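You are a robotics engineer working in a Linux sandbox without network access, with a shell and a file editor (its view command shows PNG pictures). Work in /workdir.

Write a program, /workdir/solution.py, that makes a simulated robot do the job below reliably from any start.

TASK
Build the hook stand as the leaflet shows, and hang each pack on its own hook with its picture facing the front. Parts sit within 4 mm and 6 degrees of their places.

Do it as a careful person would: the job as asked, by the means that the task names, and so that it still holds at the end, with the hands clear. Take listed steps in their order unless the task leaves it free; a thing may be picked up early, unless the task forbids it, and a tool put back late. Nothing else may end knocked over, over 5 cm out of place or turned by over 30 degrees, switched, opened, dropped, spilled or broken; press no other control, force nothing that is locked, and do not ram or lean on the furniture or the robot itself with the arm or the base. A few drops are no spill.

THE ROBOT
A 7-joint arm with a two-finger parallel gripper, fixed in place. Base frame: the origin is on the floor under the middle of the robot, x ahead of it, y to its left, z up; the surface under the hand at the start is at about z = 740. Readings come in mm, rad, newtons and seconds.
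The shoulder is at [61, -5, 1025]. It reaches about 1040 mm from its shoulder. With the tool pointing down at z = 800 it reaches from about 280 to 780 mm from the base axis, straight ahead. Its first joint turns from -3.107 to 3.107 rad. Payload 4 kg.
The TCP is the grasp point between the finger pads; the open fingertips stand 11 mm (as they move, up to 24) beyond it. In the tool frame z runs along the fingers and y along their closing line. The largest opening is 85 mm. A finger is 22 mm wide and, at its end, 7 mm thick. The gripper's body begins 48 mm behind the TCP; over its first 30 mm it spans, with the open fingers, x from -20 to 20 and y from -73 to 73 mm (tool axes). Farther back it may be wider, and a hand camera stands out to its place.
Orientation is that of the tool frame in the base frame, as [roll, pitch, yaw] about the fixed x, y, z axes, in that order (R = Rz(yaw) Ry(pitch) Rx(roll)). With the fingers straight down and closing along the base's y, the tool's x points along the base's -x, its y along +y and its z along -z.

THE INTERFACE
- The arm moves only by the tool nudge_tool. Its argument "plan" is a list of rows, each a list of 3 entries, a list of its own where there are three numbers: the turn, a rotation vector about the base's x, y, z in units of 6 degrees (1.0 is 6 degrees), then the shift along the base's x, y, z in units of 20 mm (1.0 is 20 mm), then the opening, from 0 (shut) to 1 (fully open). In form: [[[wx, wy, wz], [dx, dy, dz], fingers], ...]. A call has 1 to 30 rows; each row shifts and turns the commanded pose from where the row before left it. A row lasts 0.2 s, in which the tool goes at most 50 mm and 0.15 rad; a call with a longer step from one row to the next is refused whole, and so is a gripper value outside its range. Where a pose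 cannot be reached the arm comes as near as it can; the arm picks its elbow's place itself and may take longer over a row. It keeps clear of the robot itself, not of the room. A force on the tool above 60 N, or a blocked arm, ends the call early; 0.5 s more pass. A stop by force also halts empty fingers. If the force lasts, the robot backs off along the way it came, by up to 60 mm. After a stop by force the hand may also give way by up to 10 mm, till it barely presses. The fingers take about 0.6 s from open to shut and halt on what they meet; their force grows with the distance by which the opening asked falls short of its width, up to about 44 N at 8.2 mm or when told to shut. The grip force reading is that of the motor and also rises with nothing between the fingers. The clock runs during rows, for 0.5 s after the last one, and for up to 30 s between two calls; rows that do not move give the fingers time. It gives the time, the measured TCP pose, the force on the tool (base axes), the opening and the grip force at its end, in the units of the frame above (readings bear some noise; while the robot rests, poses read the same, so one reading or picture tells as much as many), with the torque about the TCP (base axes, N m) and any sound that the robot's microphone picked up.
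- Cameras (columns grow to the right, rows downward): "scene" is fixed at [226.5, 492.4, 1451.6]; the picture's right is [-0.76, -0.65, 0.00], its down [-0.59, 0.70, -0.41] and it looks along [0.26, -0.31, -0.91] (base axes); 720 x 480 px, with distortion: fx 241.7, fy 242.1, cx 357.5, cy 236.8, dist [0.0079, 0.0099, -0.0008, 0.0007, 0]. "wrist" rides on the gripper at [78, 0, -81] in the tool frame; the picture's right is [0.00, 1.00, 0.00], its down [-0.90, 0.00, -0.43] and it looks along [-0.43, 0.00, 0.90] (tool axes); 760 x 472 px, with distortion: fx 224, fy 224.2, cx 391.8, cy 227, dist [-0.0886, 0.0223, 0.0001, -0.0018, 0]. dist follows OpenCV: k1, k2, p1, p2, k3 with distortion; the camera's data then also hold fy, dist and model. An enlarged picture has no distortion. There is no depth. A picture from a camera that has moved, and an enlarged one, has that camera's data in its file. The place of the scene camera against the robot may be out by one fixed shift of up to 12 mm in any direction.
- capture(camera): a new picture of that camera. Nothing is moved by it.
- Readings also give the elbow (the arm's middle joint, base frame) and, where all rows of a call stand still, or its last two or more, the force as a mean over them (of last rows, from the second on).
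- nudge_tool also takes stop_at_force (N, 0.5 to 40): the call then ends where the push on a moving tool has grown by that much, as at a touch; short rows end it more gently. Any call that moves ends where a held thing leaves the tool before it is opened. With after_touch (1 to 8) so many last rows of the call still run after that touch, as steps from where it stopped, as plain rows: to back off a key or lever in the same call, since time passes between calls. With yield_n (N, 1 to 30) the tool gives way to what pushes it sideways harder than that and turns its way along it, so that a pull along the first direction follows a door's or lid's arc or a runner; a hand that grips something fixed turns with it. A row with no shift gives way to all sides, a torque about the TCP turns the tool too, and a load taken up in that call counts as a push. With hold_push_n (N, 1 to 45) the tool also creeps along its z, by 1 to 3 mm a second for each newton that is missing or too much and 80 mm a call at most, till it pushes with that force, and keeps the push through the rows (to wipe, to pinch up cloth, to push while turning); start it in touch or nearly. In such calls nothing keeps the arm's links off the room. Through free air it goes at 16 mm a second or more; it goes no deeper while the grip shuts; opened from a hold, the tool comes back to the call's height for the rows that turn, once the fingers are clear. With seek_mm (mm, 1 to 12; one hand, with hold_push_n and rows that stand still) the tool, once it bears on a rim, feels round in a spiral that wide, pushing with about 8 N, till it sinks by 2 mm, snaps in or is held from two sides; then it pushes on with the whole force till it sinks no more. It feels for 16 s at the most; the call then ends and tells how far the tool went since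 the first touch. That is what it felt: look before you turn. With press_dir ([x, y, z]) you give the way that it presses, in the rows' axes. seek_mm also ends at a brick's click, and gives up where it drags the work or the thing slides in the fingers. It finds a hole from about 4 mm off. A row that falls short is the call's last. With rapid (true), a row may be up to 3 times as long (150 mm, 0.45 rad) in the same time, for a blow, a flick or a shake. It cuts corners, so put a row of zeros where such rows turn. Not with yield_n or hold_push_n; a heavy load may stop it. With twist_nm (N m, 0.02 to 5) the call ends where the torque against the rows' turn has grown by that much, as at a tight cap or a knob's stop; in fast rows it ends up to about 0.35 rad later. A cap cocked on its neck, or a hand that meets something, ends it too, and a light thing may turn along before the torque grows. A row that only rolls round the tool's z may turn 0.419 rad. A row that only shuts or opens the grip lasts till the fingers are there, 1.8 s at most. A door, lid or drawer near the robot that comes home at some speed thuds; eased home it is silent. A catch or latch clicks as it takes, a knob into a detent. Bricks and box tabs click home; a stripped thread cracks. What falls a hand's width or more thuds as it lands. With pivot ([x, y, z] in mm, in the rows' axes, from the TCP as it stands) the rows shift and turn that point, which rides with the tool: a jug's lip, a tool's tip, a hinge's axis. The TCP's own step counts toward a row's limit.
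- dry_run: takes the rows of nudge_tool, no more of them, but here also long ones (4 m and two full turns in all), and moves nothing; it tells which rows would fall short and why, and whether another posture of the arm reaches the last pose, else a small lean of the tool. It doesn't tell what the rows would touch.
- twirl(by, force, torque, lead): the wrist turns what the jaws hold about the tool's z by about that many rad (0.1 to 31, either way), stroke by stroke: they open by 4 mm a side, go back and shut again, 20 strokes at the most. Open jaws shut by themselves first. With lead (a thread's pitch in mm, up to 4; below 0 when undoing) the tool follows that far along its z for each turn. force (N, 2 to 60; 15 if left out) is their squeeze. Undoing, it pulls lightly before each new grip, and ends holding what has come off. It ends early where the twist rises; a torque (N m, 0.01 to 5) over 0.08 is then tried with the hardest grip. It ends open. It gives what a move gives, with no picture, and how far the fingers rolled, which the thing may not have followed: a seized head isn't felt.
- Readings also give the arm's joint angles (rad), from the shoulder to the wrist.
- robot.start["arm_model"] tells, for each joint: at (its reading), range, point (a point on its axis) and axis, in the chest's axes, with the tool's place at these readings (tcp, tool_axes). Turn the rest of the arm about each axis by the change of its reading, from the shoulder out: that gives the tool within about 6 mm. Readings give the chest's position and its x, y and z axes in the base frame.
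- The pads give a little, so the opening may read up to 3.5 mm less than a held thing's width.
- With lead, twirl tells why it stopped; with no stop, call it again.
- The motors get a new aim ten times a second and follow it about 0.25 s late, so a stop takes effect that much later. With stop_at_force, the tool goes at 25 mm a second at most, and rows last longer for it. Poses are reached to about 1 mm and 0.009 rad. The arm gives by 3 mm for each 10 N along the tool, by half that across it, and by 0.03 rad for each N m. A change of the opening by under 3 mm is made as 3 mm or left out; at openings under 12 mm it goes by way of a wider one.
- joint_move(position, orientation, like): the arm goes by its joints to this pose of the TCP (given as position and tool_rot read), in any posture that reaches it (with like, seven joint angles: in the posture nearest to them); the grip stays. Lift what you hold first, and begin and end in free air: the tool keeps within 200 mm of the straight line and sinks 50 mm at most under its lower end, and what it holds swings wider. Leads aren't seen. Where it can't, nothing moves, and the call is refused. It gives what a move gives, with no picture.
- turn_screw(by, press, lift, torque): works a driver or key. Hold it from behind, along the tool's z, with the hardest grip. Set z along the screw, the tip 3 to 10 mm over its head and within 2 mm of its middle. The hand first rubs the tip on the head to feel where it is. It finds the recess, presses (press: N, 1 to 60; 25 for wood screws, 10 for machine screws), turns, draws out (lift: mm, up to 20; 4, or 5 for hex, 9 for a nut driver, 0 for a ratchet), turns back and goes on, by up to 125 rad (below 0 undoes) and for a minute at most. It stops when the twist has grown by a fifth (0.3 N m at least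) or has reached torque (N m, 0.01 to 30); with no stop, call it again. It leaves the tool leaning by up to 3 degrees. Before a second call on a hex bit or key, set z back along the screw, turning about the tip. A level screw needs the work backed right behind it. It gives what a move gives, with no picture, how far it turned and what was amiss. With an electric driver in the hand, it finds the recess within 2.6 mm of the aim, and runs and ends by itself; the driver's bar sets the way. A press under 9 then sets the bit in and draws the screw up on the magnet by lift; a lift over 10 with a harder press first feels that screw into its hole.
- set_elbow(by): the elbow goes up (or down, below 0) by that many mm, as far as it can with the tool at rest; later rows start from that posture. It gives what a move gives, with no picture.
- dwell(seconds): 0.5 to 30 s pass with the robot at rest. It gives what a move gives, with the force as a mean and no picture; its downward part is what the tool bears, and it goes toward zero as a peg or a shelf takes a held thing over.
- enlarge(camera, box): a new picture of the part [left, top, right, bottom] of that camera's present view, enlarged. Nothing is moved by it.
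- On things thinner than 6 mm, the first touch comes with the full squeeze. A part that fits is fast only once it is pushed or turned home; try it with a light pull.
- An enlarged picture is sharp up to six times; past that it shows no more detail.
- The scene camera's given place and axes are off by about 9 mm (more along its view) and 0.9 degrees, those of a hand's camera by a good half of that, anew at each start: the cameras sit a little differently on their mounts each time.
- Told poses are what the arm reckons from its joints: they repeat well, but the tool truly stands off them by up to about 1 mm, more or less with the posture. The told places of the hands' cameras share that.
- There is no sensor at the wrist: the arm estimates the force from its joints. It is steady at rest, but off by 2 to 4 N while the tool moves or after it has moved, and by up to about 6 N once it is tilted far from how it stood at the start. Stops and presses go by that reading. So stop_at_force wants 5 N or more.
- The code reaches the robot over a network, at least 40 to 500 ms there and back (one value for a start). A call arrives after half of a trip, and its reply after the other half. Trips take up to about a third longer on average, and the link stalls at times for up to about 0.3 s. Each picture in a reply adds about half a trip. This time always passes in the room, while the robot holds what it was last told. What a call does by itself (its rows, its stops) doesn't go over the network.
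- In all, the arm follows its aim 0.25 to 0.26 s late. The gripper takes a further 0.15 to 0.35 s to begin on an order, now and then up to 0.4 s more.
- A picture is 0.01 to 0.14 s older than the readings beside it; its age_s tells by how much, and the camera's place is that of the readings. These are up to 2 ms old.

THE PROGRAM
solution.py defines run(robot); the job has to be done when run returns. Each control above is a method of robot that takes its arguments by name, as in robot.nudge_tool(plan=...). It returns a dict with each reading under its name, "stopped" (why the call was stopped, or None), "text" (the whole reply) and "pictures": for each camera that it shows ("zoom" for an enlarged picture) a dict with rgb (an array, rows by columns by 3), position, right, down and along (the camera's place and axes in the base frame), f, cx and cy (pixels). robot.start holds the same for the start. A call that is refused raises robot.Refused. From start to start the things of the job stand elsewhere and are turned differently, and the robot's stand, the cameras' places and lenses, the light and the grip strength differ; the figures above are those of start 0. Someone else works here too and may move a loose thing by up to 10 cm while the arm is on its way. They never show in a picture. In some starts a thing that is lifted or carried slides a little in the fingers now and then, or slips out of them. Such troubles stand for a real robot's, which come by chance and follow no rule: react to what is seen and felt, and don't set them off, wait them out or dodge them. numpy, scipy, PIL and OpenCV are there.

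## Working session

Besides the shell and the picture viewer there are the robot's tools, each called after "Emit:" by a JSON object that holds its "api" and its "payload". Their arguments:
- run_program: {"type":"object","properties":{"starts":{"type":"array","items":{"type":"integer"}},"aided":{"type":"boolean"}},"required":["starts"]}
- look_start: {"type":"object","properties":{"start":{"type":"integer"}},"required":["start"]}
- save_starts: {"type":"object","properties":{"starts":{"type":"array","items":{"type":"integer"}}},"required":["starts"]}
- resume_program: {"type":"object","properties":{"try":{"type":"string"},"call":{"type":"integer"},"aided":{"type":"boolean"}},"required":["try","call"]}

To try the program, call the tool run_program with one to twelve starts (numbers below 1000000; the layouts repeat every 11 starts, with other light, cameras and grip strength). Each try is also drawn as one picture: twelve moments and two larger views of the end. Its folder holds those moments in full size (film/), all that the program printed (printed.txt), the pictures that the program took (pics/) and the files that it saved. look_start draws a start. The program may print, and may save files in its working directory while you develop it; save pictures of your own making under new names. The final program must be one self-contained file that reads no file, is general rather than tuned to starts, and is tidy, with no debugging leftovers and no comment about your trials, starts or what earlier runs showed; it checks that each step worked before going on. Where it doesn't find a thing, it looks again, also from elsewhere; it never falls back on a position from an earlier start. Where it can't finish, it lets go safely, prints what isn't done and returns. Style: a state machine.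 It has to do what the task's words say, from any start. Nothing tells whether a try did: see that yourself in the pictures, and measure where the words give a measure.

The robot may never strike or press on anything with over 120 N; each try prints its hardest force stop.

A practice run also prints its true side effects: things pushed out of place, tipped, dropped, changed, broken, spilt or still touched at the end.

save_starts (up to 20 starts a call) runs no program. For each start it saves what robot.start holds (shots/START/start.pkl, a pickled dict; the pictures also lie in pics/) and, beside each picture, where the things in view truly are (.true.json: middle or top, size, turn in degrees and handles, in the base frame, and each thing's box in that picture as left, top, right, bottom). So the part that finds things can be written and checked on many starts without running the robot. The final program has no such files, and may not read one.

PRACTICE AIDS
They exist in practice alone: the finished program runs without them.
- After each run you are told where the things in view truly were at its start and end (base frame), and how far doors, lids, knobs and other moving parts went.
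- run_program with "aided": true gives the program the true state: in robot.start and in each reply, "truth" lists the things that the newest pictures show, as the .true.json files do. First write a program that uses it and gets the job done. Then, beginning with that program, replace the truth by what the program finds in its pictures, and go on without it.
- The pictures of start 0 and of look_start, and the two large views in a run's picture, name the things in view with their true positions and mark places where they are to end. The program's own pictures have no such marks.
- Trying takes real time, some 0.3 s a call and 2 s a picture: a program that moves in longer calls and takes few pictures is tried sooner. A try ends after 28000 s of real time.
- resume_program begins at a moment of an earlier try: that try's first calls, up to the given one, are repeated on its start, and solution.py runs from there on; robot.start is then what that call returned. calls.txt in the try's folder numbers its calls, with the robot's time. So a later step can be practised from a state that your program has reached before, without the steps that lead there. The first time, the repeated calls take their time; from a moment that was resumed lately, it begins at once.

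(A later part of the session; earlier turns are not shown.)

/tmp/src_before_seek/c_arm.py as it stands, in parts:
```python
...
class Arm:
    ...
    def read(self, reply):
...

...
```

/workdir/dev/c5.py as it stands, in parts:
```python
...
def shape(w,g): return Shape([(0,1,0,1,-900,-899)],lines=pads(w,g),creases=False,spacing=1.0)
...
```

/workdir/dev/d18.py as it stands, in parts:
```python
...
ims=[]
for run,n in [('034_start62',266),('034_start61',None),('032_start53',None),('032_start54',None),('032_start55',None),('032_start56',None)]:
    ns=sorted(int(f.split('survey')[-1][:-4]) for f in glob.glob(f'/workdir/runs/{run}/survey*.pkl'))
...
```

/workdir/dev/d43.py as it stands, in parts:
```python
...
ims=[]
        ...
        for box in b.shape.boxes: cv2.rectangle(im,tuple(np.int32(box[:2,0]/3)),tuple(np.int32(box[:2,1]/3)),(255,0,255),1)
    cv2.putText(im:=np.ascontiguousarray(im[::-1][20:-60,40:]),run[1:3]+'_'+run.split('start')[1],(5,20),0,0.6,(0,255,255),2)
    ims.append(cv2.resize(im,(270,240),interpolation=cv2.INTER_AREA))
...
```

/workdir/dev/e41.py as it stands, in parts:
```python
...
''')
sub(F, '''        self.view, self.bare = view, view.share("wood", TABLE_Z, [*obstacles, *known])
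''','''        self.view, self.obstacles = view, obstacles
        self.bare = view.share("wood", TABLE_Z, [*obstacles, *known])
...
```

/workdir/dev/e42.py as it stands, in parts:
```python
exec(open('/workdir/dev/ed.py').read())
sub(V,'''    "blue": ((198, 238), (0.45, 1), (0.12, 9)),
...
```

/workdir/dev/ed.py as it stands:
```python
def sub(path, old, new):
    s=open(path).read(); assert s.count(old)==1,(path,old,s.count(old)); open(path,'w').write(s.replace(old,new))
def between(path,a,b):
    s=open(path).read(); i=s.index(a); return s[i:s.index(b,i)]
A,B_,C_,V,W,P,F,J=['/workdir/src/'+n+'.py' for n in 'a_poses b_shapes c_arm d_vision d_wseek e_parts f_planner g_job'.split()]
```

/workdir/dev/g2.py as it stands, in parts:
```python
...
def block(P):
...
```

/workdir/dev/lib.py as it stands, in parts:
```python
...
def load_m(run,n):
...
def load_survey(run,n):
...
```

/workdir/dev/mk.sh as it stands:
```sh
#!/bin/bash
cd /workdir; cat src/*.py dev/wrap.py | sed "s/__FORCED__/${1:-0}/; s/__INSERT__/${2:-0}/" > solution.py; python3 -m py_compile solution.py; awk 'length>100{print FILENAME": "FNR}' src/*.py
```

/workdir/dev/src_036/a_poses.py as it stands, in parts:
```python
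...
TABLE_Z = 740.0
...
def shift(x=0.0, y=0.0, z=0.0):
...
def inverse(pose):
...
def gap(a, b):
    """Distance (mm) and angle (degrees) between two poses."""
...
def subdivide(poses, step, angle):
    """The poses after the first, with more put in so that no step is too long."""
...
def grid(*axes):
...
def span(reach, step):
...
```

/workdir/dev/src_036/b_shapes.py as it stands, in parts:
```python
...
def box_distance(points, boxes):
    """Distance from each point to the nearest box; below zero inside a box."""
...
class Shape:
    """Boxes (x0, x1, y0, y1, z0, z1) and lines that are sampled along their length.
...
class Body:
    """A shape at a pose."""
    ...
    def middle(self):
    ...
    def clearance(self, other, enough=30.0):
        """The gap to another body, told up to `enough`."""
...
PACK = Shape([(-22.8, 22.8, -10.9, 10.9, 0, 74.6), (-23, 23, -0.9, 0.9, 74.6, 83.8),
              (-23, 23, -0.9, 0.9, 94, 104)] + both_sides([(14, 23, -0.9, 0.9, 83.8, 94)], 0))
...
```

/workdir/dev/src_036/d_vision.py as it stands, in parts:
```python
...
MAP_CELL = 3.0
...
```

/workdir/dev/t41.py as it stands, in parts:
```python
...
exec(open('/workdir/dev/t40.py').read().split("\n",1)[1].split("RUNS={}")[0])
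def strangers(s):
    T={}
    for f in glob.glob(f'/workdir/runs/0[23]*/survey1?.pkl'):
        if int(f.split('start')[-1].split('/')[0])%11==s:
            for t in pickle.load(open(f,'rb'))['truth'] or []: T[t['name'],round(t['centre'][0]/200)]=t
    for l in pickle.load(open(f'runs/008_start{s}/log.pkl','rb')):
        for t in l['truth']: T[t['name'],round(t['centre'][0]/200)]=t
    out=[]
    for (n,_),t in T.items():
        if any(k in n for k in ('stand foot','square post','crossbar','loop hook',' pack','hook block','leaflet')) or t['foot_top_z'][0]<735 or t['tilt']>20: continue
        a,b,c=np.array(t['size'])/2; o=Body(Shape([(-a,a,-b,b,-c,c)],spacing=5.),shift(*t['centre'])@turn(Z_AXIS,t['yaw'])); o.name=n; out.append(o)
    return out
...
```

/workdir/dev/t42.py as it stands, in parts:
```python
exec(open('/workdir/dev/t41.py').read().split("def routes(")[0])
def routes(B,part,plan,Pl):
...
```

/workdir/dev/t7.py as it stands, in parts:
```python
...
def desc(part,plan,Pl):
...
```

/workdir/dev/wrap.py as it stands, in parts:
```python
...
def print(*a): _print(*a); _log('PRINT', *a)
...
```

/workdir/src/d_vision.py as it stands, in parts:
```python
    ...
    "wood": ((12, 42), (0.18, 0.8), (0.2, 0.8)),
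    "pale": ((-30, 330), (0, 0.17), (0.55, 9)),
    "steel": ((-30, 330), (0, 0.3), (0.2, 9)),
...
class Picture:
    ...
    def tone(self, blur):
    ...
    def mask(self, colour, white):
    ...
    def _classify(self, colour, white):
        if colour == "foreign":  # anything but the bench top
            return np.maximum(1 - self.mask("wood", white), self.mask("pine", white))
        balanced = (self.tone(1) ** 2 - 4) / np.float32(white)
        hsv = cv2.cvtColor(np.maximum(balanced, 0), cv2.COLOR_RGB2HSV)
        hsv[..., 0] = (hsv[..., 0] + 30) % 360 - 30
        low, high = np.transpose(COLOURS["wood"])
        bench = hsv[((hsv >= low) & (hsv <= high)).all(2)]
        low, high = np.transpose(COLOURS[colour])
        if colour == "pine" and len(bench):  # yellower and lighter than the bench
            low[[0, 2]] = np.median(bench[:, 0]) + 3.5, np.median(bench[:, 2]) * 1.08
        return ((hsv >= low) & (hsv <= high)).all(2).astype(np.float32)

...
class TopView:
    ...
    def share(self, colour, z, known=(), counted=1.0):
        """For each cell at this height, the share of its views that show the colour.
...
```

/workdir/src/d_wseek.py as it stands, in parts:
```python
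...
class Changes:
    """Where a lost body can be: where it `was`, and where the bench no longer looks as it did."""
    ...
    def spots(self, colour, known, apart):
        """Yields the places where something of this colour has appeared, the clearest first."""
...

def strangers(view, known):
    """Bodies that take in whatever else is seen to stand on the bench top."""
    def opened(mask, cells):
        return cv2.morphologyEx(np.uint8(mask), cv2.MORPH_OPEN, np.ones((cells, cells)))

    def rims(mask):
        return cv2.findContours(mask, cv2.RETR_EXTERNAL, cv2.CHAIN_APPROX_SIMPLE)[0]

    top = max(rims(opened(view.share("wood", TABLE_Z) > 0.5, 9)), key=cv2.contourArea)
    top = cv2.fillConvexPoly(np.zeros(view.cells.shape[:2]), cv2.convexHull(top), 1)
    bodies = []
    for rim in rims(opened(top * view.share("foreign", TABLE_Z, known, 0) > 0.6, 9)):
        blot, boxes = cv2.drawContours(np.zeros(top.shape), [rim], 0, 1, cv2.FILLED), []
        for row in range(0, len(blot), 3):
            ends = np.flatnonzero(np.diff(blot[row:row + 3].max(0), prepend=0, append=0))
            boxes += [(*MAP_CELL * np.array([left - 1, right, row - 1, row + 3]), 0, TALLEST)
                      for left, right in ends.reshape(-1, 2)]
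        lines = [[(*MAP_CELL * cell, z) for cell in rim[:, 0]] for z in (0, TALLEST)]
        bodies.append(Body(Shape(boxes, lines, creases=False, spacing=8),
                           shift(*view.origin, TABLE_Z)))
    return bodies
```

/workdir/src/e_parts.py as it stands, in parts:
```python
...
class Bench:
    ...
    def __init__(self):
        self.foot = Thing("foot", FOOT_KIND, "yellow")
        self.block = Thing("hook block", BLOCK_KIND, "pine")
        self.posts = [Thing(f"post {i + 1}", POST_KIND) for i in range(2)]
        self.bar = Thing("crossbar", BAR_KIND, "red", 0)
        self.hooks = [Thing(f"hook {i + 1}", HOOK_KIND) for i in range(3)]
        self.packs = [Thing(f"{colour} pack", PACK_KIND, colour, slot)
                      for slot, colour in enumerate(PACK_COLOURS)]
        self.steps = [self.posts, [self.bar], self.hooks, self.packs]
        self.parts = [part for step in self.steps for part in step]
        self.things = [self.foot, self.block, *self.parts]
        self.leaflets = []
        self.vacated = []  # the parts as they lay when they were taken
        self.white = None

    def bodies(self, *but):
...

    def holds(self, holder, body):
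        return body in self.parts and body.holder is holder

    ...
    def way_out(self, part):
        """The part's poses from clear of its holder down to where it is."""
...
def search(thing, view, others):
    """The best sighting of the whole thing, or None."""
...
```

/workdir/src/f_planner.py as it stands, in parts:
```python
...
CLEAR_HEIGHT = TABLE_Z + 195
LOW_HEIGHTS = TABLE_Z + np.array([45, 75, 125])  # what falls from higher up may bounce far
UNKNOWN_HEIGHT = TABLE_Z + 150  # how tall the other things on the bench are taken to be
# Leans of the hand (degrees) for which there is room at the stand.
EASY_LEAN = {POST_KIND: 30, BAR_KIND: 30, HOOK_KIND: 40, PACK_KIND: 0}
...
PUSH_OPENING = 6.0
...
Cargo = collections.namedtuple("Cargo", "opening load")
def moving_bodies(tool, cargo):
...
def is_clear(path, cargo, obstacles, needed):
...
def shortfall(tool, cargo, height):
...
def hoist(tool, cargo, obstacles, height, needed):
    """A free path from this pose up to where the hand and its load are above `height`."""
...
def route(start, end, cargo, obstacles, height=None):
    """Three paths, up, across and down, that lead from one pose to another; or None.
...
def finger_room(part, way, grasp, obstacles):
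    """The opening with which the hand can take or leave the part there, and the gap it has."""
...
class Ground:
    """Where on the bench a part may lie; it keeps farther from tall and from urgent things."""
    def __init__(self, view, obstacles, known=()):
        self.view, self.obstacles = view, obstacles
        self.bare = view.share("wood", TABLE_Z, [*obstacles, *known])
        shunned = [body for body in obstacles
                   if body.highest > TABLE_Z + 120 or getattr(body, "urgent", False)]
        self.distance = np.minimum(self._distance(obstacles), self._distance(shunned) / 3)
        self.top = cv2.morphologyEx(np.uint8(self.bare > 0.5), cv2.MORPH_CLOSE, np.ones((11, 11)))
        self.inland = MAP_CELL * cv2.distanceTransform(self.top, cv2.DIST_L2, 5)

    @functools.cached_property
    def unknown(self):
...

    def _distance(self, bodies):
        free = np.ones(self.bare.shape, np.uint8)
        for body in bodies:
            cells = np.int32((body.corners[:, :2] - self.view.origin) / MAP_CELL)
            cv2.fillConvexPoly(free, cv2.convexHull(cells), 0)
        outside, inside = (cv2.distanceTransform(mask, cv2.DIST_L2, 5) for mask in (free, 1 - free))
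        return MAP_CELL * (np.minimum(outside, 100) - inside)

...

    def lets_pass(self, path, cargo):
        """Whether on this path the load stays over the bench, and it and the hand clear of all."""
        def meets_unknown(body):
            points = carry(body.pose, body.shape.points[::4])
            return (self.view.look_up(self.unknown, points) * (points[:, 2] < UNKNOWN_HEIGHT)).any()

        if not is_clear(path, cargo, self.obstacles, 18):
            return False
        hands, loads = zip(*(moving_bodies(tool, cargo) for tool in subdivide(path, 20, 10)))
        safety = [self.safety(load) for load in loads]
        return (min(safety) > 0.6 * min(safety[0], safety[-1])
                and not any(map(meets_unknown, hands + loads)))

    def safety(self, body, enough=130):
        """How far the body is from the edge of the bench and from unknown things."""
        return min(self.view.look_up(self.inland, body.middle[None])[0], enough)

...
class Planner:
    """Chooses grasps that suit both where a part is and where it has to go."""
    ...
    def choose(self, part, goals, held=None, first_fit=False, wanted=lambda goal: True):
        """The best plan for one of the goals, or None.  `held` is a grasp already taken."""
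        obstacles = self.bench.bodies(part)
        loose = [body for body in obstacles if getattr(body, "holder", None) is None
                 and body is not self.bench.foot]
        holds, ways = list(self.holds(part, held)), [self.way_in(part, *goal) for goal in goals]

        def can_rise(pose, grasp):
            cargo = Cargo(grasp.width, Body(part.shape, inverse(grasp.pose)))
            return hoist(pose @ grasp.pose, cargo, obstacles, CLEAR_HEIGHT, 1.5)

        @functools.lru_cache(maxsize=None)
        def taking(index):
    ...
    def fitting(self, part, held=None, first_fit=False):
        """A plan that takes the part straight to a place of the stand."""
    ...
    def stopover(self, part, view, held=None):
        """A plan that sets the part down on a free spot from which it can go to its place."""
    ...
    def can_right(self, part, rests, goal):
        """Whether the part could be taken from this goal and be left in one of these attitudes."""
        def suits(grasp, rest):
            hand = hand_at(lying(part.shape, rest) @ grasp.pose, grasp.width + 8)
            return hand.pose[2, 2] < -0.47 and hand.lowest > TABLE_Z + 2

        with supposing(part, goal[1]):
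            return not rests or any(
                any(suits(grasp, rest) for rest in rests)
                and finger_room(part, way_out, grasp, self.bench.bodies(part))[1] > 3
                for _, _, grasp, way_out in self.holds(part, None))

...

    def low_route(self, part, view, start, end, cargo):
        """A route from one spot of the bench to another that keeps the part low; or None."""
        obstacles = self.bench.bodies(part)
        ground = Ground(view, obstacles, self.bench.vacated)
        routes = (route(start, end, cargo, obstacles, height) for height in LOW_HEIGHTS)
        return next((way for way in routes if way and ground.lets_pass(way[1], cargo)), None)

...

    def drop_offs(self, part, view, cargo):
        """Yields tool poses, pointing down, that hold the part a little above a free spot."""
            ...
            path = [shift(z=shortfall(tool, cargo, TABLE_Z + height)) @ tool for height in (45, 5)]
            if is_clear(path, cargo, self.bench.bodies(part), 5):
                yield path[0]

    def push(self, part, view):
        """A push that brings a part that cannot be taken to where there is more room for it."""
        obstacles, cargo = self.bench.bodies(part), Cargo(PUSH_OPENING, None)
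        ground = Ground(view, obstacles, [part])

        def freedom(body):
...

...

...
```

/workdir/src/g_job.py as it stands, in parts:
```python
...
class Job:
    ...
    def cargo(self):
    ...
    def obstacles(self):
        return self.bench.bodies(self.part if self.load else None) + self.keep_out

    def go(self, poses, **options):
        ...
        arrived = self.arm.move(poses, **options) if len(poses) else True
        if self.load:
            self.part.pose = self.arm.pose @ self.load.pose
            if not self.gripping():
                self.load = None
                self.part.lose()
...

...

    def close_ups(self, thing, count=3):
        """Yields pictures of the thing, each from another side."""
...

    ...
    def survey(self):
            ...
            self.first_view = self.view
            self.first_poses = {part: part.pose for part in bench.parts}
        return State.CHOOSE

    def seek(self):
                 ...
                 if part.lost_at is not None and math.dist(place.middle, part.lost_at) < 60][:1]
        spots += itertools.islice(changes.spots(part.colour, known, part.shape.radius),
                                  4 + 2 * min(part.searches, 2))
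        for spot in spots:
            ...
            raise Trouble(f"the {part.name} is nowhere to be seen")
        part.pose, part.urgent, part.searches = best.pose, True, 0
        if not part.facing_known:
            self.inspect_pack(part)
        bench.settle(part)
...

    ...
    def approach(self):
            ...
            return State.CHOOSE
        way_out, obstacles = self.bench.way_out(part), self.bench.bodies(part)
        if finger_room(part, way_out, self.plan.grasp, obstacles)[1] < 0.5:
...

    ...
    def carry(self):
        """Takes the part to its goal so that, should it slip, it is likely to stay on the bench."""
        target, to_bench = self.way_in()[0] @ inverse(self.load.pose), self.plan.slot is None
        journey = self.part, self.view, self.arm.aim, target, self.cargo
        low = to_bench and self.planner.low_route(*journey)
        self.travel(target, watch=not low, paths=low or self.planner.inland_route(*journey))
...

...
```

View /workdir/v/a.jpg

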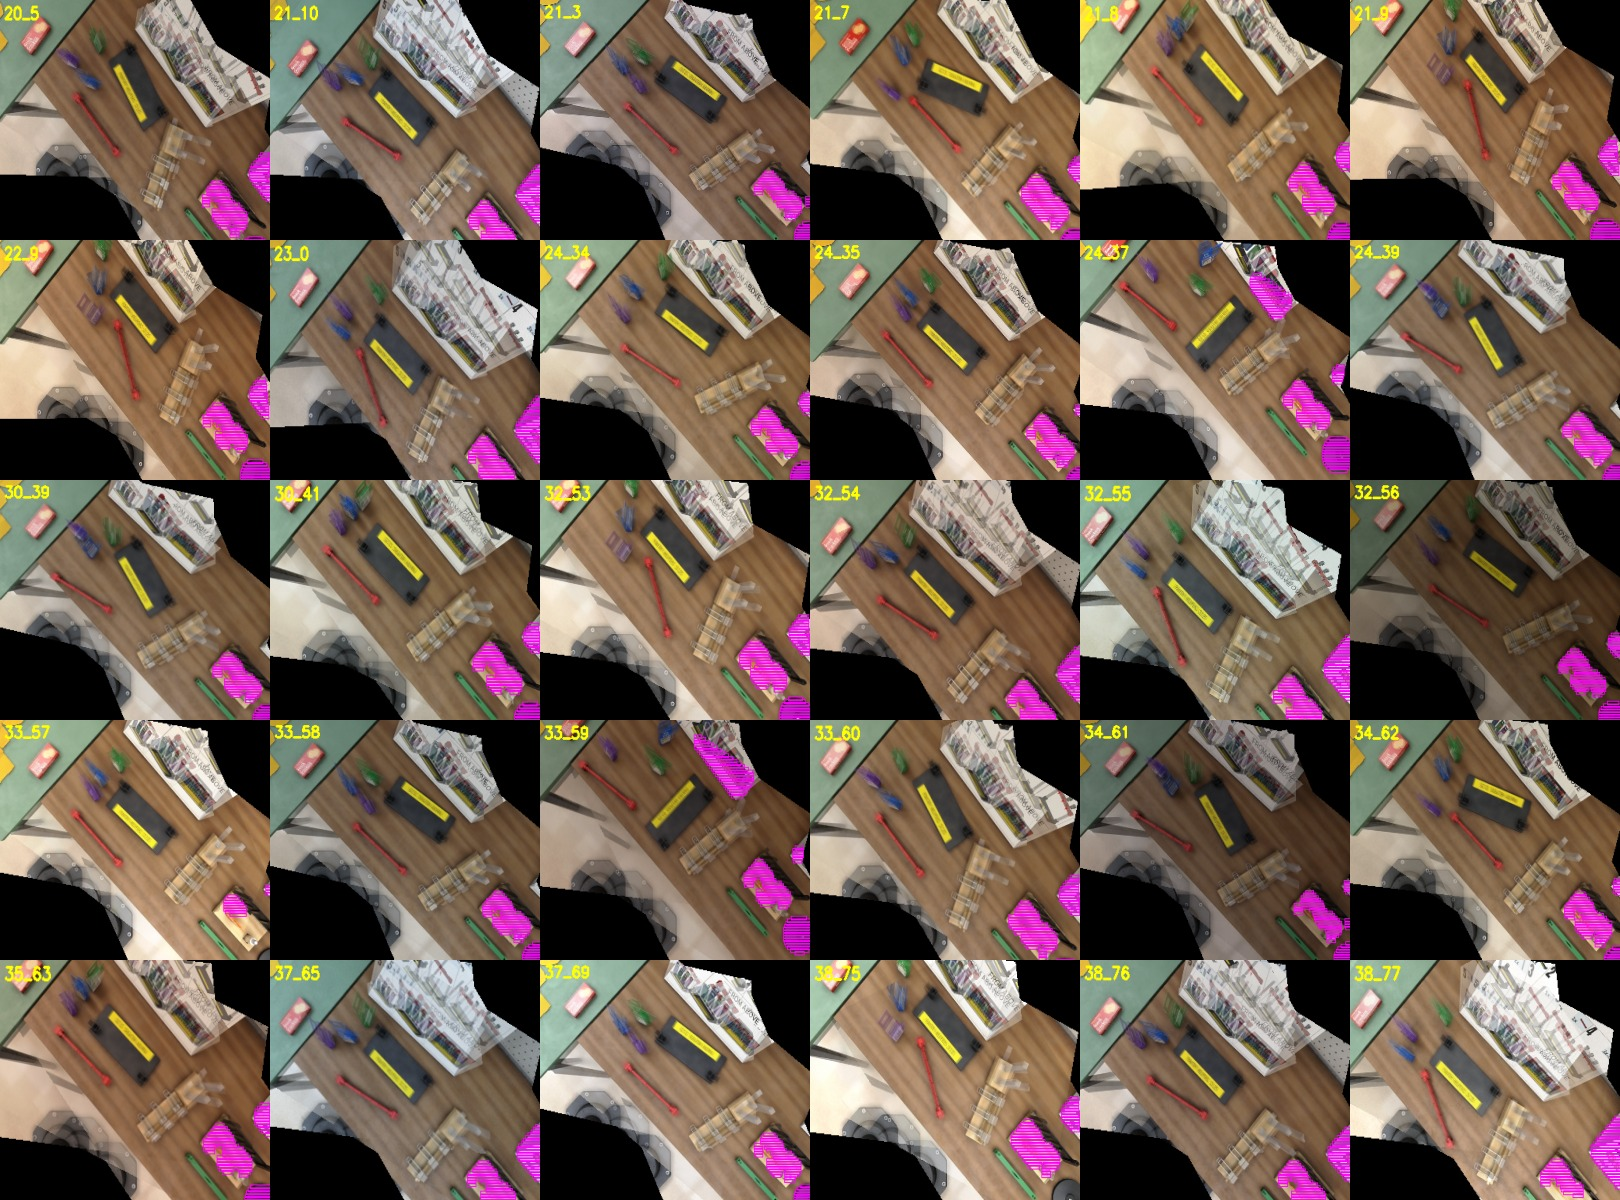

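```bash
cd /workdir; cat > dev/d44.py <<'EOF'
exec(open('/workdir/dev/t41.py').read().split("STR={}")[0].replace('def strangers(s)','def true_strangers(s)'))
for f in sorted(glob.glob('/workdir/runs/0[23]*/survey1?.pkl')):
    run=f.split('/')[-2]; s=int(run.split('start')[1])%11
    B=load_survey(run,int(f[-6:-4])); S=strangers(B.view,B.bodies()); out=[]
    for t in true_strangers(s):
        if t.highest>775 and math.dist(t.middle[:2],B.block.middle[:2])<420:
            pts=t.corners*[1,1,0]+[0,0,760]; d=np.min([box_distance(carry(inverse(b.pose),pts),b.shape.boxes) for b in S]+[np.full(8,999)],0)
            k=np.linalg.norm(pts-B.block.middle,axis=1).argmin(); out.append(f'{t.name[-5:]} {d[k]:.0f}/{d.max():.0f}')
    print(run,len(S),out,'near known',min([round(b.clearance(o,200)) for b in S for o in B.things]+[999]))
    if len(sys.argv)>1 and run in('033_start57','038_start75','032_start56'):
        p=B.view.pictures[2]; bal=(p.tone(1)**2-4)/np.float32(B.white); hsv=cv2.cvtColor(np.maximum(bal,0),cv2.COLOR_RGB2HSV)
        print('   ',[hsv[y,x].round(2).tolist() for y in (150,250,350,450) for x in (300,450,600,720)]); cv2.imwrite(f'v/{run}.jpg',p.rgb[:,:,::-1])
EOF
export OMP_NUM_THREADS=1; timeout 550 python3 dev/d44.py v; python3 -c "
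import cv2,numpy as np
cv2.imwrite('/workdir/v/a.jpg',np.hstack([cv2.imread(f'/workdir/v/{r}.jpg') for r in ('033_start57','038_start75')]))"
```

```text
020_start5 3 ['flash -2/-0'] near known 147
021_start10 3 ['flash -3/-2'] near known 119
021_start3 3 [] near known 89
021_start7 3 [] near known 117
021_start8 3 ['flash -5/-2'] near known 109
021_start9 3 ['flash -5/-3'] near known 92
022_start9 3 ['flash -6/-2'] near known 94
023_start0 3 ['flash -4/-1', 'frame 11/27'] near known 147
024_start34 3 [] near known 81
024_start35 3 [] near known 123
024_start37 4 ['flash -5/-2'] near known 43
024_start39 2 [] near known 113
030_start39 2 [] near known 114
030_start41 3 ['flash -3/-2'] near known 110
032_start53 3 ['flash -2/-2'] near known 95
032_start54 3 ['flash 0/2'] near known 117
032_start55 3 ['flash -1/1', 'frame 14/30'] near known 149
032_start56 3 [] near known 83
    [[27.440000534057617, 0.49000000953674316, 0.550000011920929], [33.779998779296875, 0.1899999976158142, 0.1899999976158142], [27.780000686645508, 0.4699999988079071, 0.5099999904632568], [28.59000015258789, 0.5, 0.5199999809265137], [31.799999237060547, 0.41999998688697815, 0.6600000262260437], [30.18000030517578, 0.4000000059604645, 0.5600000023841858], [40.540000915527344, 0.36000001430511475, 0.5], [32.38999938964844, 0.41999998688697815, 0.6600000262260437], [31.049999237060547, 0.4399999976158142, 0.6299999952316284], [27.690000534057617, 0.30000001192092896, 0.7099999785423279], [22.149999618530273, 0.07000000029802322, 0.9300000071525574], [31.65999984741211, 0.10000000149011612, 0.8799999952316284], [38.18000030517578, 0.03999999910593033, 0.8399999737739563], [30.489999771118164, 0.05999999865889549, 0.8899999856948853], [31.43000030517578, 0.09000000357627869, 0.9100000262260437], [31.739999771118164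, 0.10000000149011612, 0.8899999856948853]]
033_start57 2 [] near known 123
    [[29.979999542236328, 0.47999998927116394, 0.4000000059604645], [28.229999542236328, 0.47999998927116394, 0.33000001311302185], [213.80999755859375, 0.14000000059604645, 1.0199999809265137], [29.399999618530273, 0.3100000023841858, 0.5899999737739563], [31.760000228881836, 0.38999998569488525, 0.6399999856948853], [26.639999389648438, 0.27000001072883606, 0.7400000095367432], [29.06999969482422, 0.28999999165534973, 0.6800000071525574], [27.530000686645508, 0.30000001192092896, 0.6899999976158142], [30.170000076293945, 0.3400000035762787, 0.6700000166893005], [26.469999313354492, 0.25999999046325684, 0.6800000071525574], [199.30999755859375, 0.029999999329447746, 1.0399999618530273], [31.260000228881836, 0.05000000074505806, 0.9700000286102295], [315.05999755859375, 0.019999999552965164, 0.8500000238418579], [76.62000274658203, 0.019999999552965164, 1.0], [39.709999084472656, 0.03999999910593033, 0.9900000095367432], [39.540000915527344, 0.05000000074505806, 0.9800000190734863]]
033_start58 2 [] near known 89
033_start59 4 ['flash -2/-2'] near known 46
033_start60 3 ['flash -6/-2'] near known 141
034_start61 4 [] near known 113
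034_start62 3 [] near known 117
035_start63 3 ['flash -6/-3'] near known 109
037_start65 3 ['flash -2/-2'] near known 117
037_start69 2 [] near known 90
038_start75 2 ['flash -5/-2'] near known 93
    [[218.6300048828125, 0.07000000029802322, 0.7200000286102295], [31.510000228881836, 0.28999999165534973, 0.4099999964237213], [29.1200008392334, 0.3499999940395355, 0.25999999046325684], [31.5, 0.3499999940395355, 0.6399999856948853], [29.950000762939453, 0.3100000023841858, 0.6600000262260437], [47.4900016784668, 0.17000000178813934, 1.0499999523162842], [26.1299991607666, 0.25, 0.6899999976158142], [30.100000381469727, 0.3700000047683716, 0.6299999952316284], [27.59000015258789, 0.30000001192092896, 0.6499999761581421], [22.280000686645508, 0.20999999344348907, 0.7099999785423279], [27.81999969482422, 0.25999999046325684, 0.7099999785423279], [28.09000015258789, 0.28999999165534973, 0.7599999904632568], [23.860000610351562, 0.05000000074505806, 0.8299999833106995], [45.849998474121094, 0.0, 0.9900000095367432], [44.95000076293945, 0.05000000074505806, 0.9599999785423279], [47.290000915527344, 0.05000000074505806, 0.9900000095367432]]
038_start76 3 ['flash -2/-2'] near known 116
038_start77 2 ['flash -4/8', 'frame 15/40'] near known 147
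038_start78 3 [] near known 80
```

View /workdir/v/a.jpg

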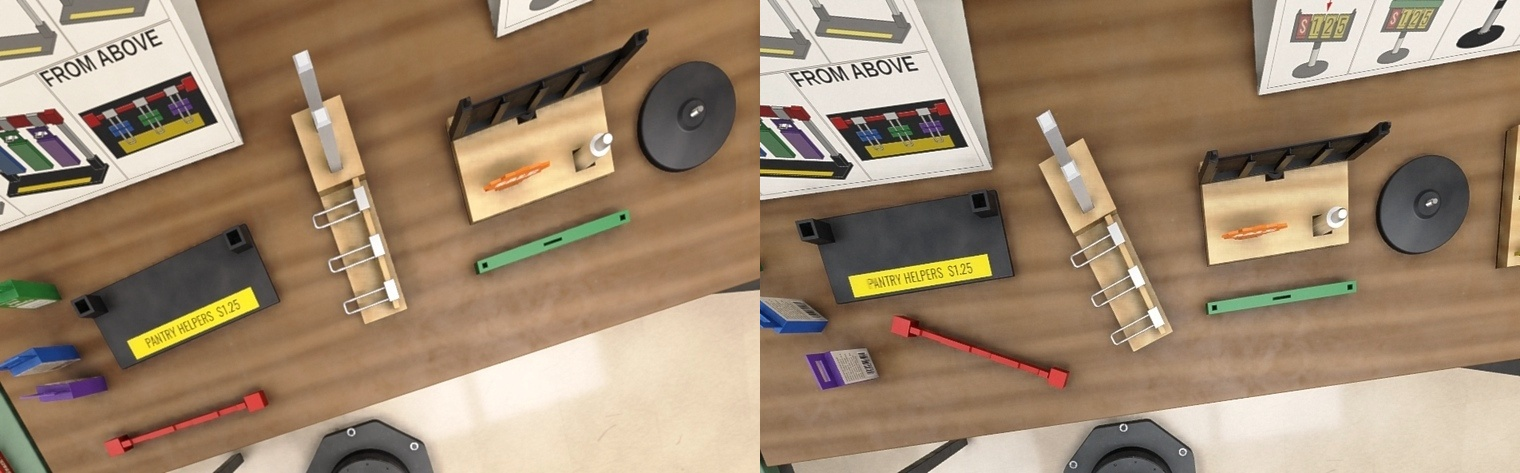

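```bash
cd /workdir; cat > dev/e43.py <<'EOF'
exec(open('/workdir/dev/ed.py').read())
s=open(W).read(); s=s[:s.index('def strangers(')]
s+='''def strangers(view, known):
    """Bodies that take in whatever else is seen to stand on the bench top."""
    def rims(mask, margin):
        solid = cv2.morphologyEx(np.uint8(mask), cv2.MORPH_OPEN, np.ones((9, 9)))
        return cv2.findContours(cv2.dilate(solid, np.ones((2 * margin + 1,) * 2)),
                                cv2.RETR_EXTERNAL, cv2.CHAIN_APPROX_SIMPLE)[0]

    def filled(rim):
        return cv2.drawContours(np.zeros(view.cells.shape[:2]), [rim], 0, 1, cv2.FILLED)

    top = max(rims(view.share("wood", TABLE_Z) > 0.5, 6), key=cv2.contourArea)
    top, bodies = cv2.erode(filled(cv2.convexHull(top)), np.ones((13, 13))), []
    for rim in rims(top * view.share("foreign", TABLE_Z, known, 0) > 0.45, 3):
        blot, boxes = filled(rim), []
        for row in range(0, len(blot), 3):
            ends = np.flatnonzero(np.diff(blot[row:row + 3].max(0), prepend=0, append=0))
            boxes += [(*MAP_CELL * np.array([left - 1, right, row - 1, row + 3]), 0, TALLEST)
                      for left, right in ends.reshape(-1, 2)]
        lines = [[(*MAP_CELL * cell, z) for cell in rim[:, 0]] for z in (0, TALLEST)]
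        bodies.append(Body(Shape(boxes, lines, creases=False, spacing=8),
                           shift(*view.origin, TABLE_Z)))
    return bodies
'''
open(W,'w').write(s)
EOF
python3 dev/e43.py; export OMP_NUM_THREADS=1; timeout 550 python3 dev/d44.py & sed -i 's/im\[::-1\]\[20:-60,40:\]/im[::-1][20:,40:]/' dev/d43.py; timeout 550 python3 dev/d43.py; wait
```

```text
020_start5 2 ['flash -2/-2'] near known 126
021_start10 3 ['flash -3/-2'] near known 100
021_start3 2 [] near known 72
021_start7 3 [] near known 101
021_start8 3 ['flash -5/-2'] near known 96
021_start9 2 ['flash -5/-3'] near known 77
022_start9 3 ['flash -6/-2'] near known 77
023_start0 2 ['flash -4/-2', 'frame 1/18'] near known 129
024_start34 3 [] near known 66
024_start35 3 [] near known 104
024_start37 3 ['flash -5/-2'] near known 34
024_start39 2 [] near known 94
030_start39 2 [] near known 95
030_start41 2 ['flash -3/-2'] near known 98
032_start53 2 ['flash -2/-2'] near known 83
032_start54 2 ['flash -3/-3'] near known 100
032_start55 2 ['flash -2/-2', 'frame 4/21'] near known 130
032_start56 3 [] near known 70
033_start57 4 [] near known 15
033_start58 2 [] near known 71
033_start59 3 ['flash -2/-2'] near known 37
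033_start60 2 ['flash -6/-2'] near known 129
034_start61 3 [] near known 94
034_start62 3 [] near known 100
035_start63 2 ['flash -6/-3'] near known 97
037_start65 2 ['flash -2/-2'] near known 100
037_start69 2 [] near known 70
038_start75 5 ['flash -5/-2'] near known -3
038_start76 2 ['flash -2/-2'] near known 99
038_start77 3 ['flash -4/-2', 'frame 6/31'] near known 8
038_start78 3 [] near known 65
31 0.2179720401763916
```

View /workdir/v/a.jpg

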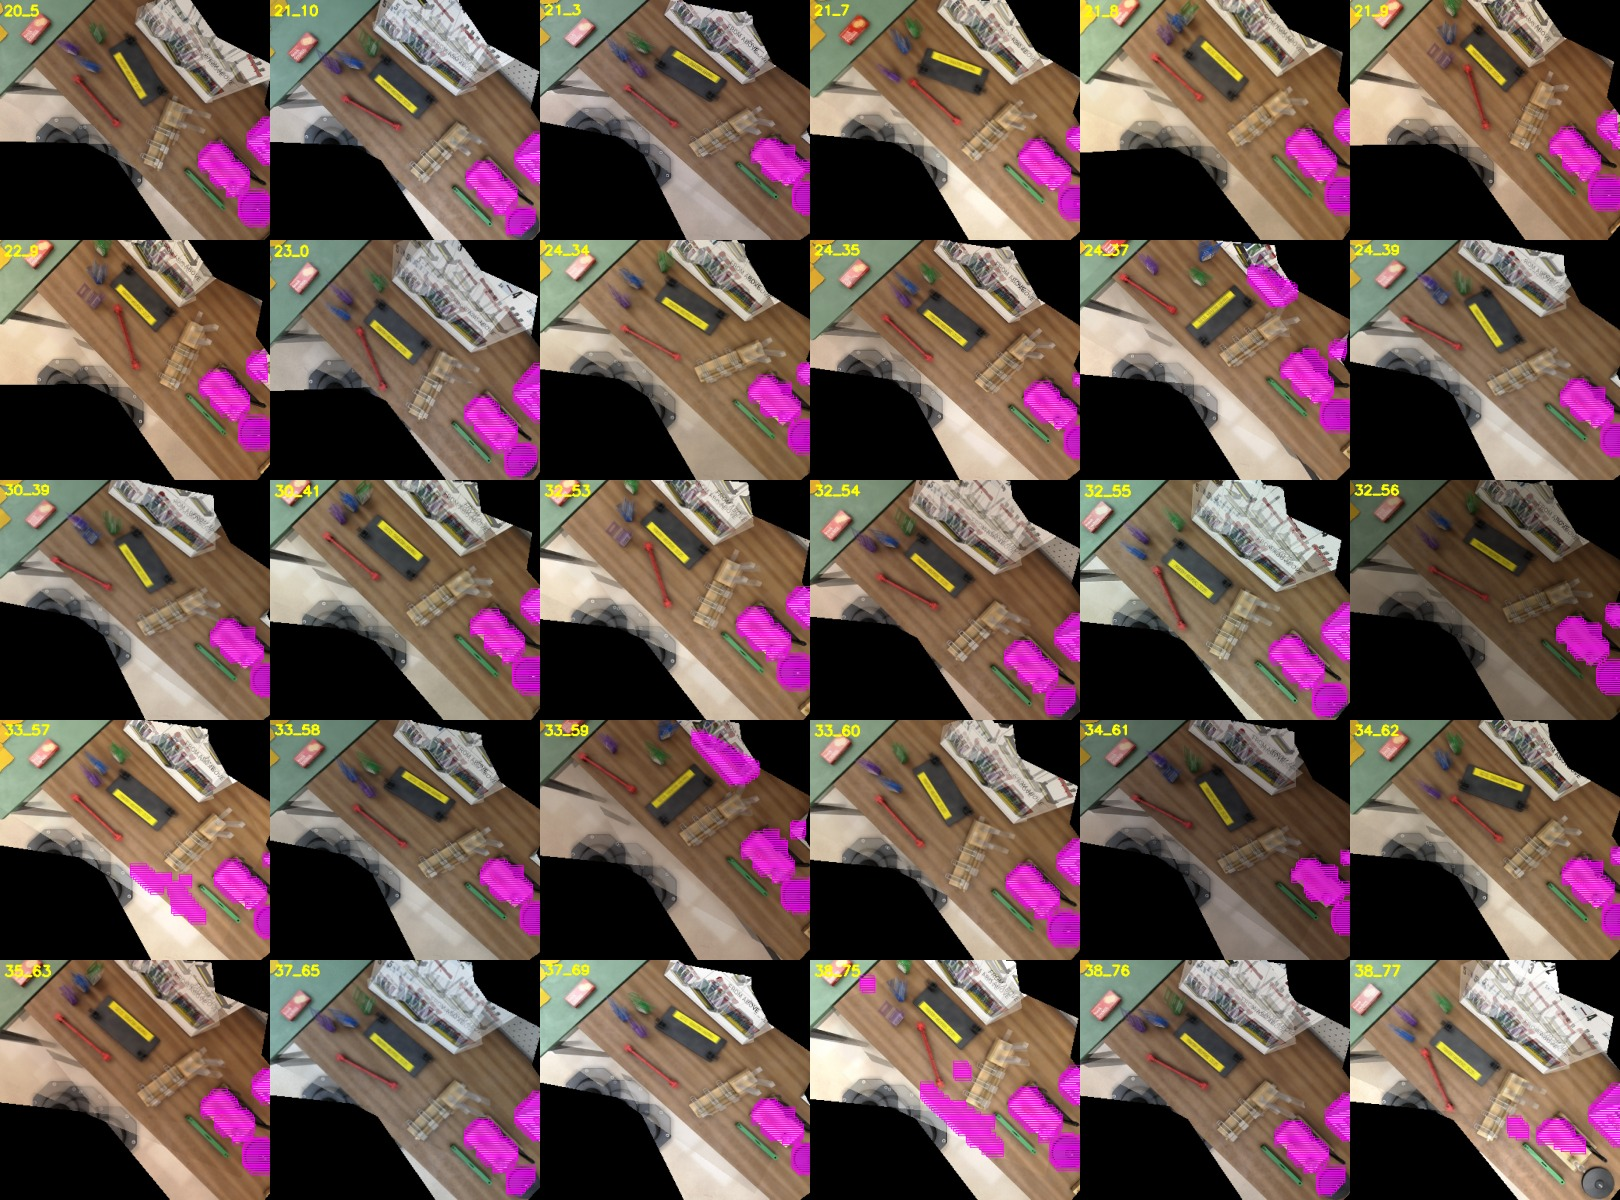

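```bash
cd /workdir; cat > dev/e44.py <<'EOF'
exec(open('/workdir/dev/ed.py').read())
sub(V,'''    "pale": (''','''    "glare": ((5, 42), (0.08, 0.45), (0.5, 0.95)),
    "pale": (''')
sub(V,'''            return np.maximum(1 - self.mask("wood", white), self.mask("pine", white))
''','''            wood, glare, pine = (self.mask(name, white) for name in ("wood", "glare", "pine"))
            return np.maximum(1 - wood - glare, pine)
''')
# planning keeps clear of the strangers
sub(P,'''        self.leaflets = []
''','''        self.leaflets, self.strangers = [], []
''')
sub(P,'''    def holds(self, holder, body):''','''    def obstacles(self, part):
        """What the hand must avoid; the strangers matter once the part is not as it was laid out."""
        return self.bodies(part) + (self.strangers if part.tries else [])

    def holds(self, holder, body):''')
sub(F,'''UNKNOWN_HEIGHT = TABLE_Z + 150  # how tall the other things on the bench are taken to be
''','')
sub(F,between(F,'''        self.top = cv2.morph''','    def _distance('),'''        top = cv2.morphologyEx(np.uint8(self.bare > 0.5), cv2.MORPH_CLOSE, np.ones((11, 11)))
        self.inland = MAP_CELL * cv2.distanceTransform(top, cv2.DIST_L2, 5)

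''')
sub(F, '''        self.view, self.obstacles = view, obstacles
        self.bare = view.share("wood", TABLE_Z, [*obstacles, *known])
''','''        self.view, self.bare = view, view.share("wood", TABLE_Z, [*obstacles, *known])
''')
sub(F,between(F,'    def lets_pass(','    def safety('),'''    def stays_under(self, path, cargo):
        """Whether the load keeps over the bench top on this path."""
        safety = [self.safety(moving_bodies(tool, cargo)[1]) for tool in subdivide(path, 20, 10)]
        return min(safety) > 0.6 * min(safety[0], safety[-1])

''')
sub(F,between(F,'    def low_route(','    def drop_offs('),'''    def lets_pass(self, part, ground, path, cargo):
        """Whether the part may be carried along this path, below the tops of things."""
        obstacles = self.bench.bodies(part) + self.bench.strangers
        return is_clear(path, cargo, obstacles, 18) and ground.stays_under(path, cargo)

    def low_route(self, part, ground, start, end, cargo):
        """A route from one spot of the bench to another that keeps the part low; or None."""
        for height in LOW_HEIGHTS:
            paths = route(start, end, cargo, self.bench.obstacles(part), height)
            if paths and self.lets_pass(part, ground, paths[1], cargo):
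                return paths
        return None

    def inland_route(self, part, ground, start, end, cargo):
        """A route on which the part leaves the edge of the bench as it rises; or None."""
        def merit(tool):
            safety = ground.safety(Body(part.shape, tool @ cargo.load.pose), 200)
            return safety - gap(start, tool)[0] / 4 - gap(tool, end)[0] / 8

        obstacles = self.bench.obstacles(part)
        above = shift(z=max(0, shortfall(start, cargo, CLEAR_HEIGHT))) @ start
        tops = [shift(*offset) @ above for offset in grid(span(150, 30), span(150, 30))]
        tops = sorted((top for top in tops if merit(top) > merit(above) + 15), key=merit)
        ups = [hoist(start, cargo, obstacles, height, 3) for height in LOW_HEIGHTS]
        for top, up in itertools.product(tops[::-1], filter(None, ups)):
            if self.lets_pass(part, ground, [top, up[-1]], cargo):
                paths = route(top, end, cargo, obstacles)
                return paths and (up + paths[0], *paths[1:])
        return None

''')
sub(F,'''        obstacles = self.bench.bodies(part)
        loose = [body for body in obstacles if getattr(body, "holder", None) is None
''','''        obstacles = self.bench.obstacles(part)
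        loose = [body for body in obstacles if getattr(body, "holder", None) is None
''')
sub(F,"and finger_room(part, way_out, grasp, self.bench.bodies(part))[1] > 3","and finger_room(part, way_out, grasp, self.bench.obstacles(part))[1] > 3")
sub(F,"if is_clear(path, cargo, self.bench.bodies(part), 5):","if is_clear(path, cargo, self.bench.obstacles(part), 5):")
sub(F,'''        obstacles, cargo = self.bench.bodies(part), Cargo(PUSH_OPENING, None)
        ground = Ground(view, obstacles, [part])
''','''        obstacles, cargo = self.bench.obstacles(part), Cargo(PUSH_OPENING, None)
        ground = Ground(view, self.bench.bodies(part), [part])
''')
sub(J,'''        return self.bench.bodies(self.part if self.load else None) + self.keep_out
''','''        if self.load:
            return self.bench.obstacles(self.part)
        return self.bench.bodies() + self.keep_out
''')
sub(J,'''        journey = self.part, self.view, self.arm.aim, target, self.cargo
''','''        ground = Ground(self.view, self.bench.bodies(self.part), self.bench.vacated)
        journey = self.part, ground, self.arm.aim, target, self.cargo
''')
sub(J,"way_out, obstacles = self.bench.way_out(part), self.bench.bodies(part)","way_out, obstacles = self.bench.way_out(part), self.bench.obstacles(part)")
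sub(J,'''            self.first_poses = {part: part.pose for part in bench.parts}
''','''            self.first_poses = {part: part.pose for part in bench.parts}
        self.map_strangers()
''')
sub(J,'''        part.pose, part.urgent, part.searches = best.pose, True, 0
''','''        part.pose, part.urgent, part.searches = best.pose, True, 0
        self.map_strangers()
''')
sub(J,'''    def close_ups(self''','''    def map_strangers(self):
        """Notes what else the latest map shows, provided that all parts are accounted for."""
        if not self.load and all(part.pose is not None for part in self.bench.parts):
            self.bench.strangers = strangers(self.view, self.bench.bodies())

    def close_ups(self''')
sub(J,'''        spots += itertools.islice(changes.spots(part.colour, known, part.shape.radius),
''','''        colour = "foreign" if part.searches % 2 else part.colour
        spots += itertools.islice(changes.spots(colour, known, part.shape.radius),
''')
EOF
python3 dev/e44.py; bash dev/mk.sh; export OMP_NUM_THREADS=1; timeout 550 python3 dev/d44.py | awk '{print $1,$2,$NF}' | tr '\n' ';' & timeout 550 python3 dev/d43.py; wait
```

```text
src/e_parts.py: 159
020_start5 3 126;021_start10 3 100;021_start3 2 72;021_start7 3 101;021_start8 3 96;021_start9 3 77;022_start9 3 77;023_start0 2 129;024_start34 3 66;024_start35 3 104;024_start37 4 34;024_start39 2 94;030_start39 2 95;030_start41 3 98;032_start53 2 83;032_start54 3 100;032_start55 3 130;032_start56 3 70;033_start57 3 103;033_start58 2 71;033_start59 4 37;033_start60 3 129;034_start61 3 94;034_start62 3 100;035_start63 2 97;037_start65 3 100;037_start69 2 70;038_start75 2 81;038_start76 3 99;038_start77 2 127;038_start78 3 65;31 0.2639434337615967
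```

View /workdir/v/a.jpg

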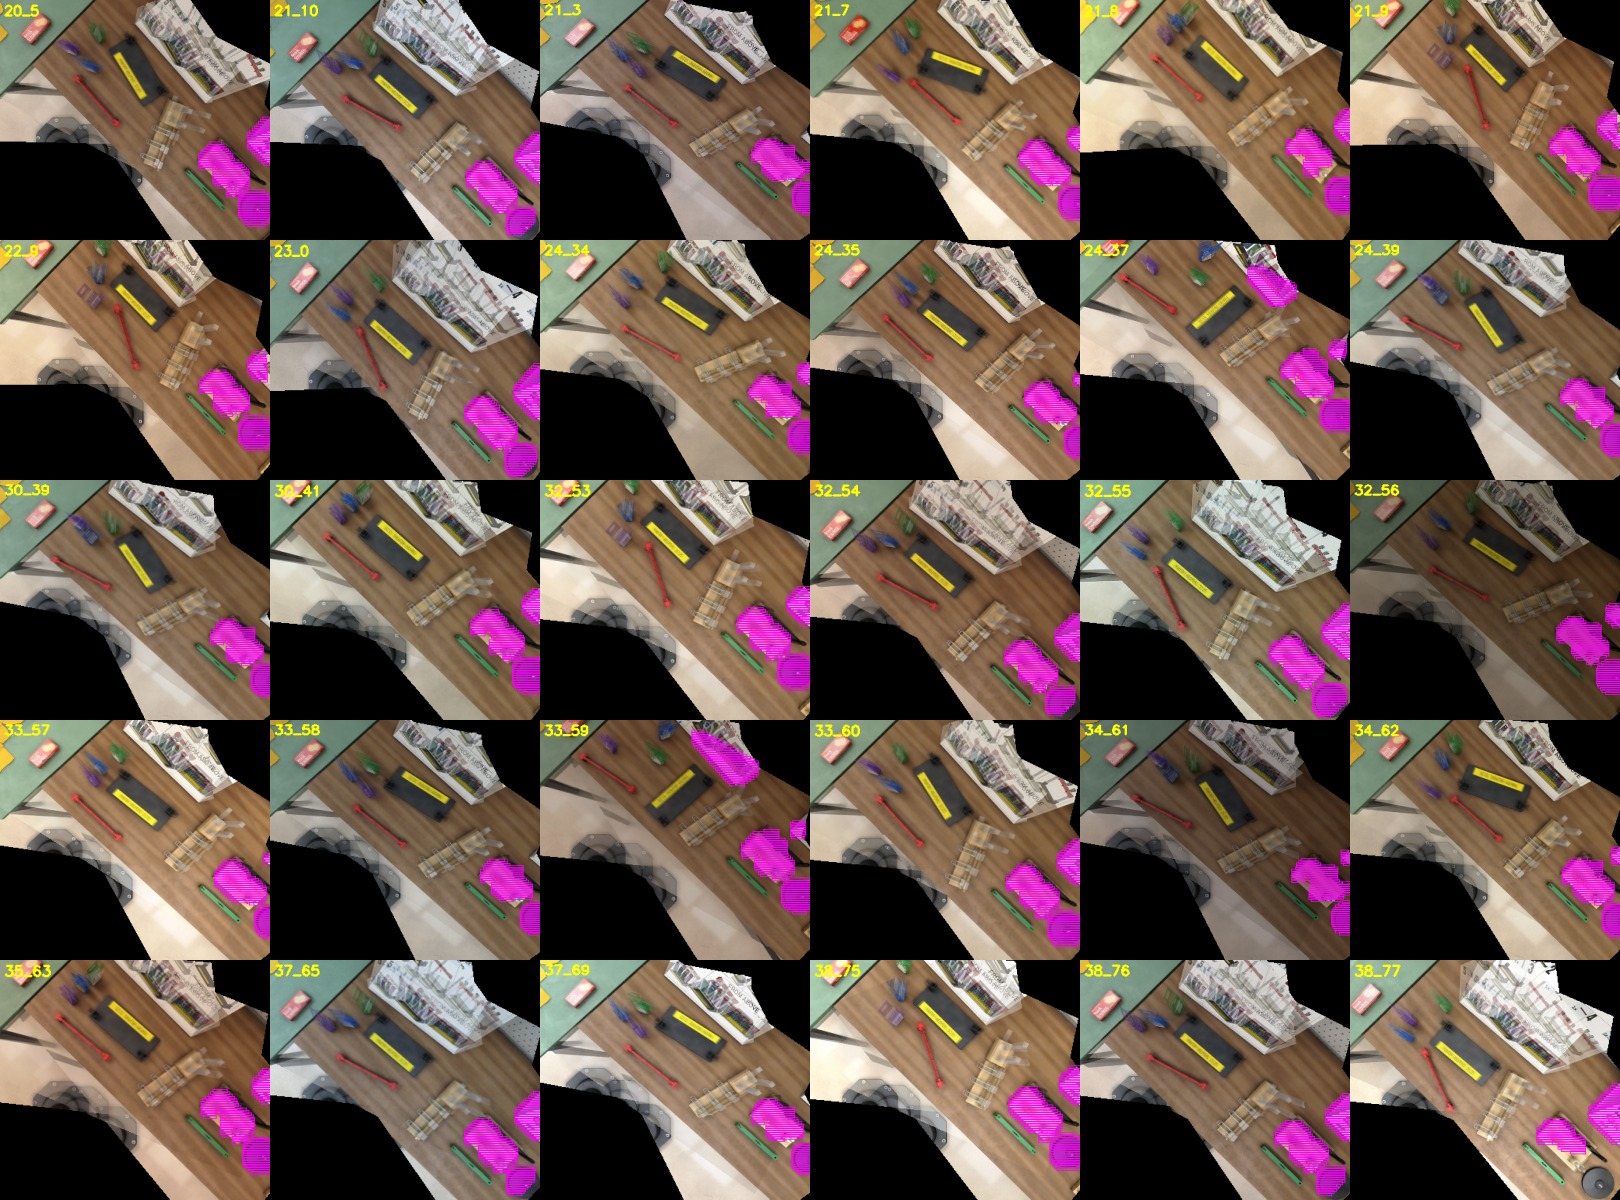

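```bash
cd /workdir; python3 - <<'EOF'
exec(open('/workdir/dev/ed.py').read())
sub(P,'''        """What the hand must avoid; the strangers matter once the part is not as it was laid out."""''','''        """What the hand must avoid; strangers matter once the part is not as it was laid out."""''')
EOF
cat > dev/d45.py <<'EOF'
exec(open('/workdir/dev/lib.py').read())
mode=sys.argv[1]
for f in sorted(glob.glob('/workdir/runs/0[23]*/survey*.pkl')):
    run=f.split('/')[-2]; n=int(f.split('survey')[-1][:-4])
    if mode=='packs' and n<20:
        B=load_survey(run,n); out=[]
        for t in [B.bar]+B.packs:
            ref=t.pose; t.pose=None; g=search(t,B.view,B.bodies(t)); out.append(g and ref is not None and round(gap(g.pose,ref)[0],1)); t.pose=ref
        if not all(o is not None and o is not False and o<3 for o in out): print('packs',run,out)
    if mode=='mid' and n>=20 and run>='030':
        B=load_survey(run,n); S=strangers(B.view,B.bodies()); lost=[p.name for p in B.parts if p.pose is None]
        T=[np.array(t['centre']) for t in B.truth or [] if any(k in t['name'] for k in('post','crossbar','loop','pack')) and min(math.dist(t['centre'],b.middle) for b in B.bodies())>9]
        odd=[(b.middle[:2].round().tolist(),round(b.shape.radius)) for b in S if min(b.clearance(o,100) for o in B.things if o.pose is not None)<55 and not any(math.dist(b.middle[:2],t[:2])<70 for t in T) and b.shape.radius<110]
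        if odd: print('mid',run,n,lost,odd)
print('done',mode)
EOF
cat > dev/d46.py <<'EOF'
exec(open('/workdir/dev/t7.py').read().split("if __name__")[0])
B=load_survey('038_start77',49); m=load_m('038_start77',24); p=B.posts[1]; p.pose=m['found']; p.tries=1; Pl=Planner(B)
for use in (0,1):
    B.strangers=strangers(B.view,B.bodies()) if use else []; t0=time.time(); plan=Pl.fitting(p) or Pl.stopover(p,B.view); T=p.pose@plan.twin@plan.grasp.pose
    print(desc(p,plan,Pl),T[:3,3],T[:3,2],round(time.time()-t0,1))
B0=load_survey('038_start77',14); B=load_survey('038_start77',248)
ch=Changes(B.view,B0.view,Body(PACK,B0.packs[1].pose)); known=[o for o in B.parts if o.pose is not None]
for col in ('green','foreign'): print(col,[s.round() for s in itertools.islice(ch.spots(col,known,PACK.radius),6)])
EOF
export OMP_NUM_THREADS=1; (timeout 560 python3 dev/d45.py packs; python3 dev/d46.py) & timeout 560 python3 dev/d45.py mid; wait
```

```text
mid 030_start39 95 ['crossbar'] [([355.0, 456.0], 69)]
done mid
done packs
po1 l-30 c45 o22/22 e44/67 [495.23 285.77 790.04] [-0.48  0.72 -0.5 ] 0.4
po1 l-40 c55 o22/22 e45/43 [408.72 415.05 793.81] [ 0.42 -0.64 -0.64] 0.2
green [array([168., 347., 748.]), array([515., 120., 760.])]
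foreign [array([189., 376., 748.]), array([234., 439., 760.]), array([406., 278., 748.]), array([604., 158., 760.]), array([154., 327., 748.]), array([445., 364., 775.])]
```

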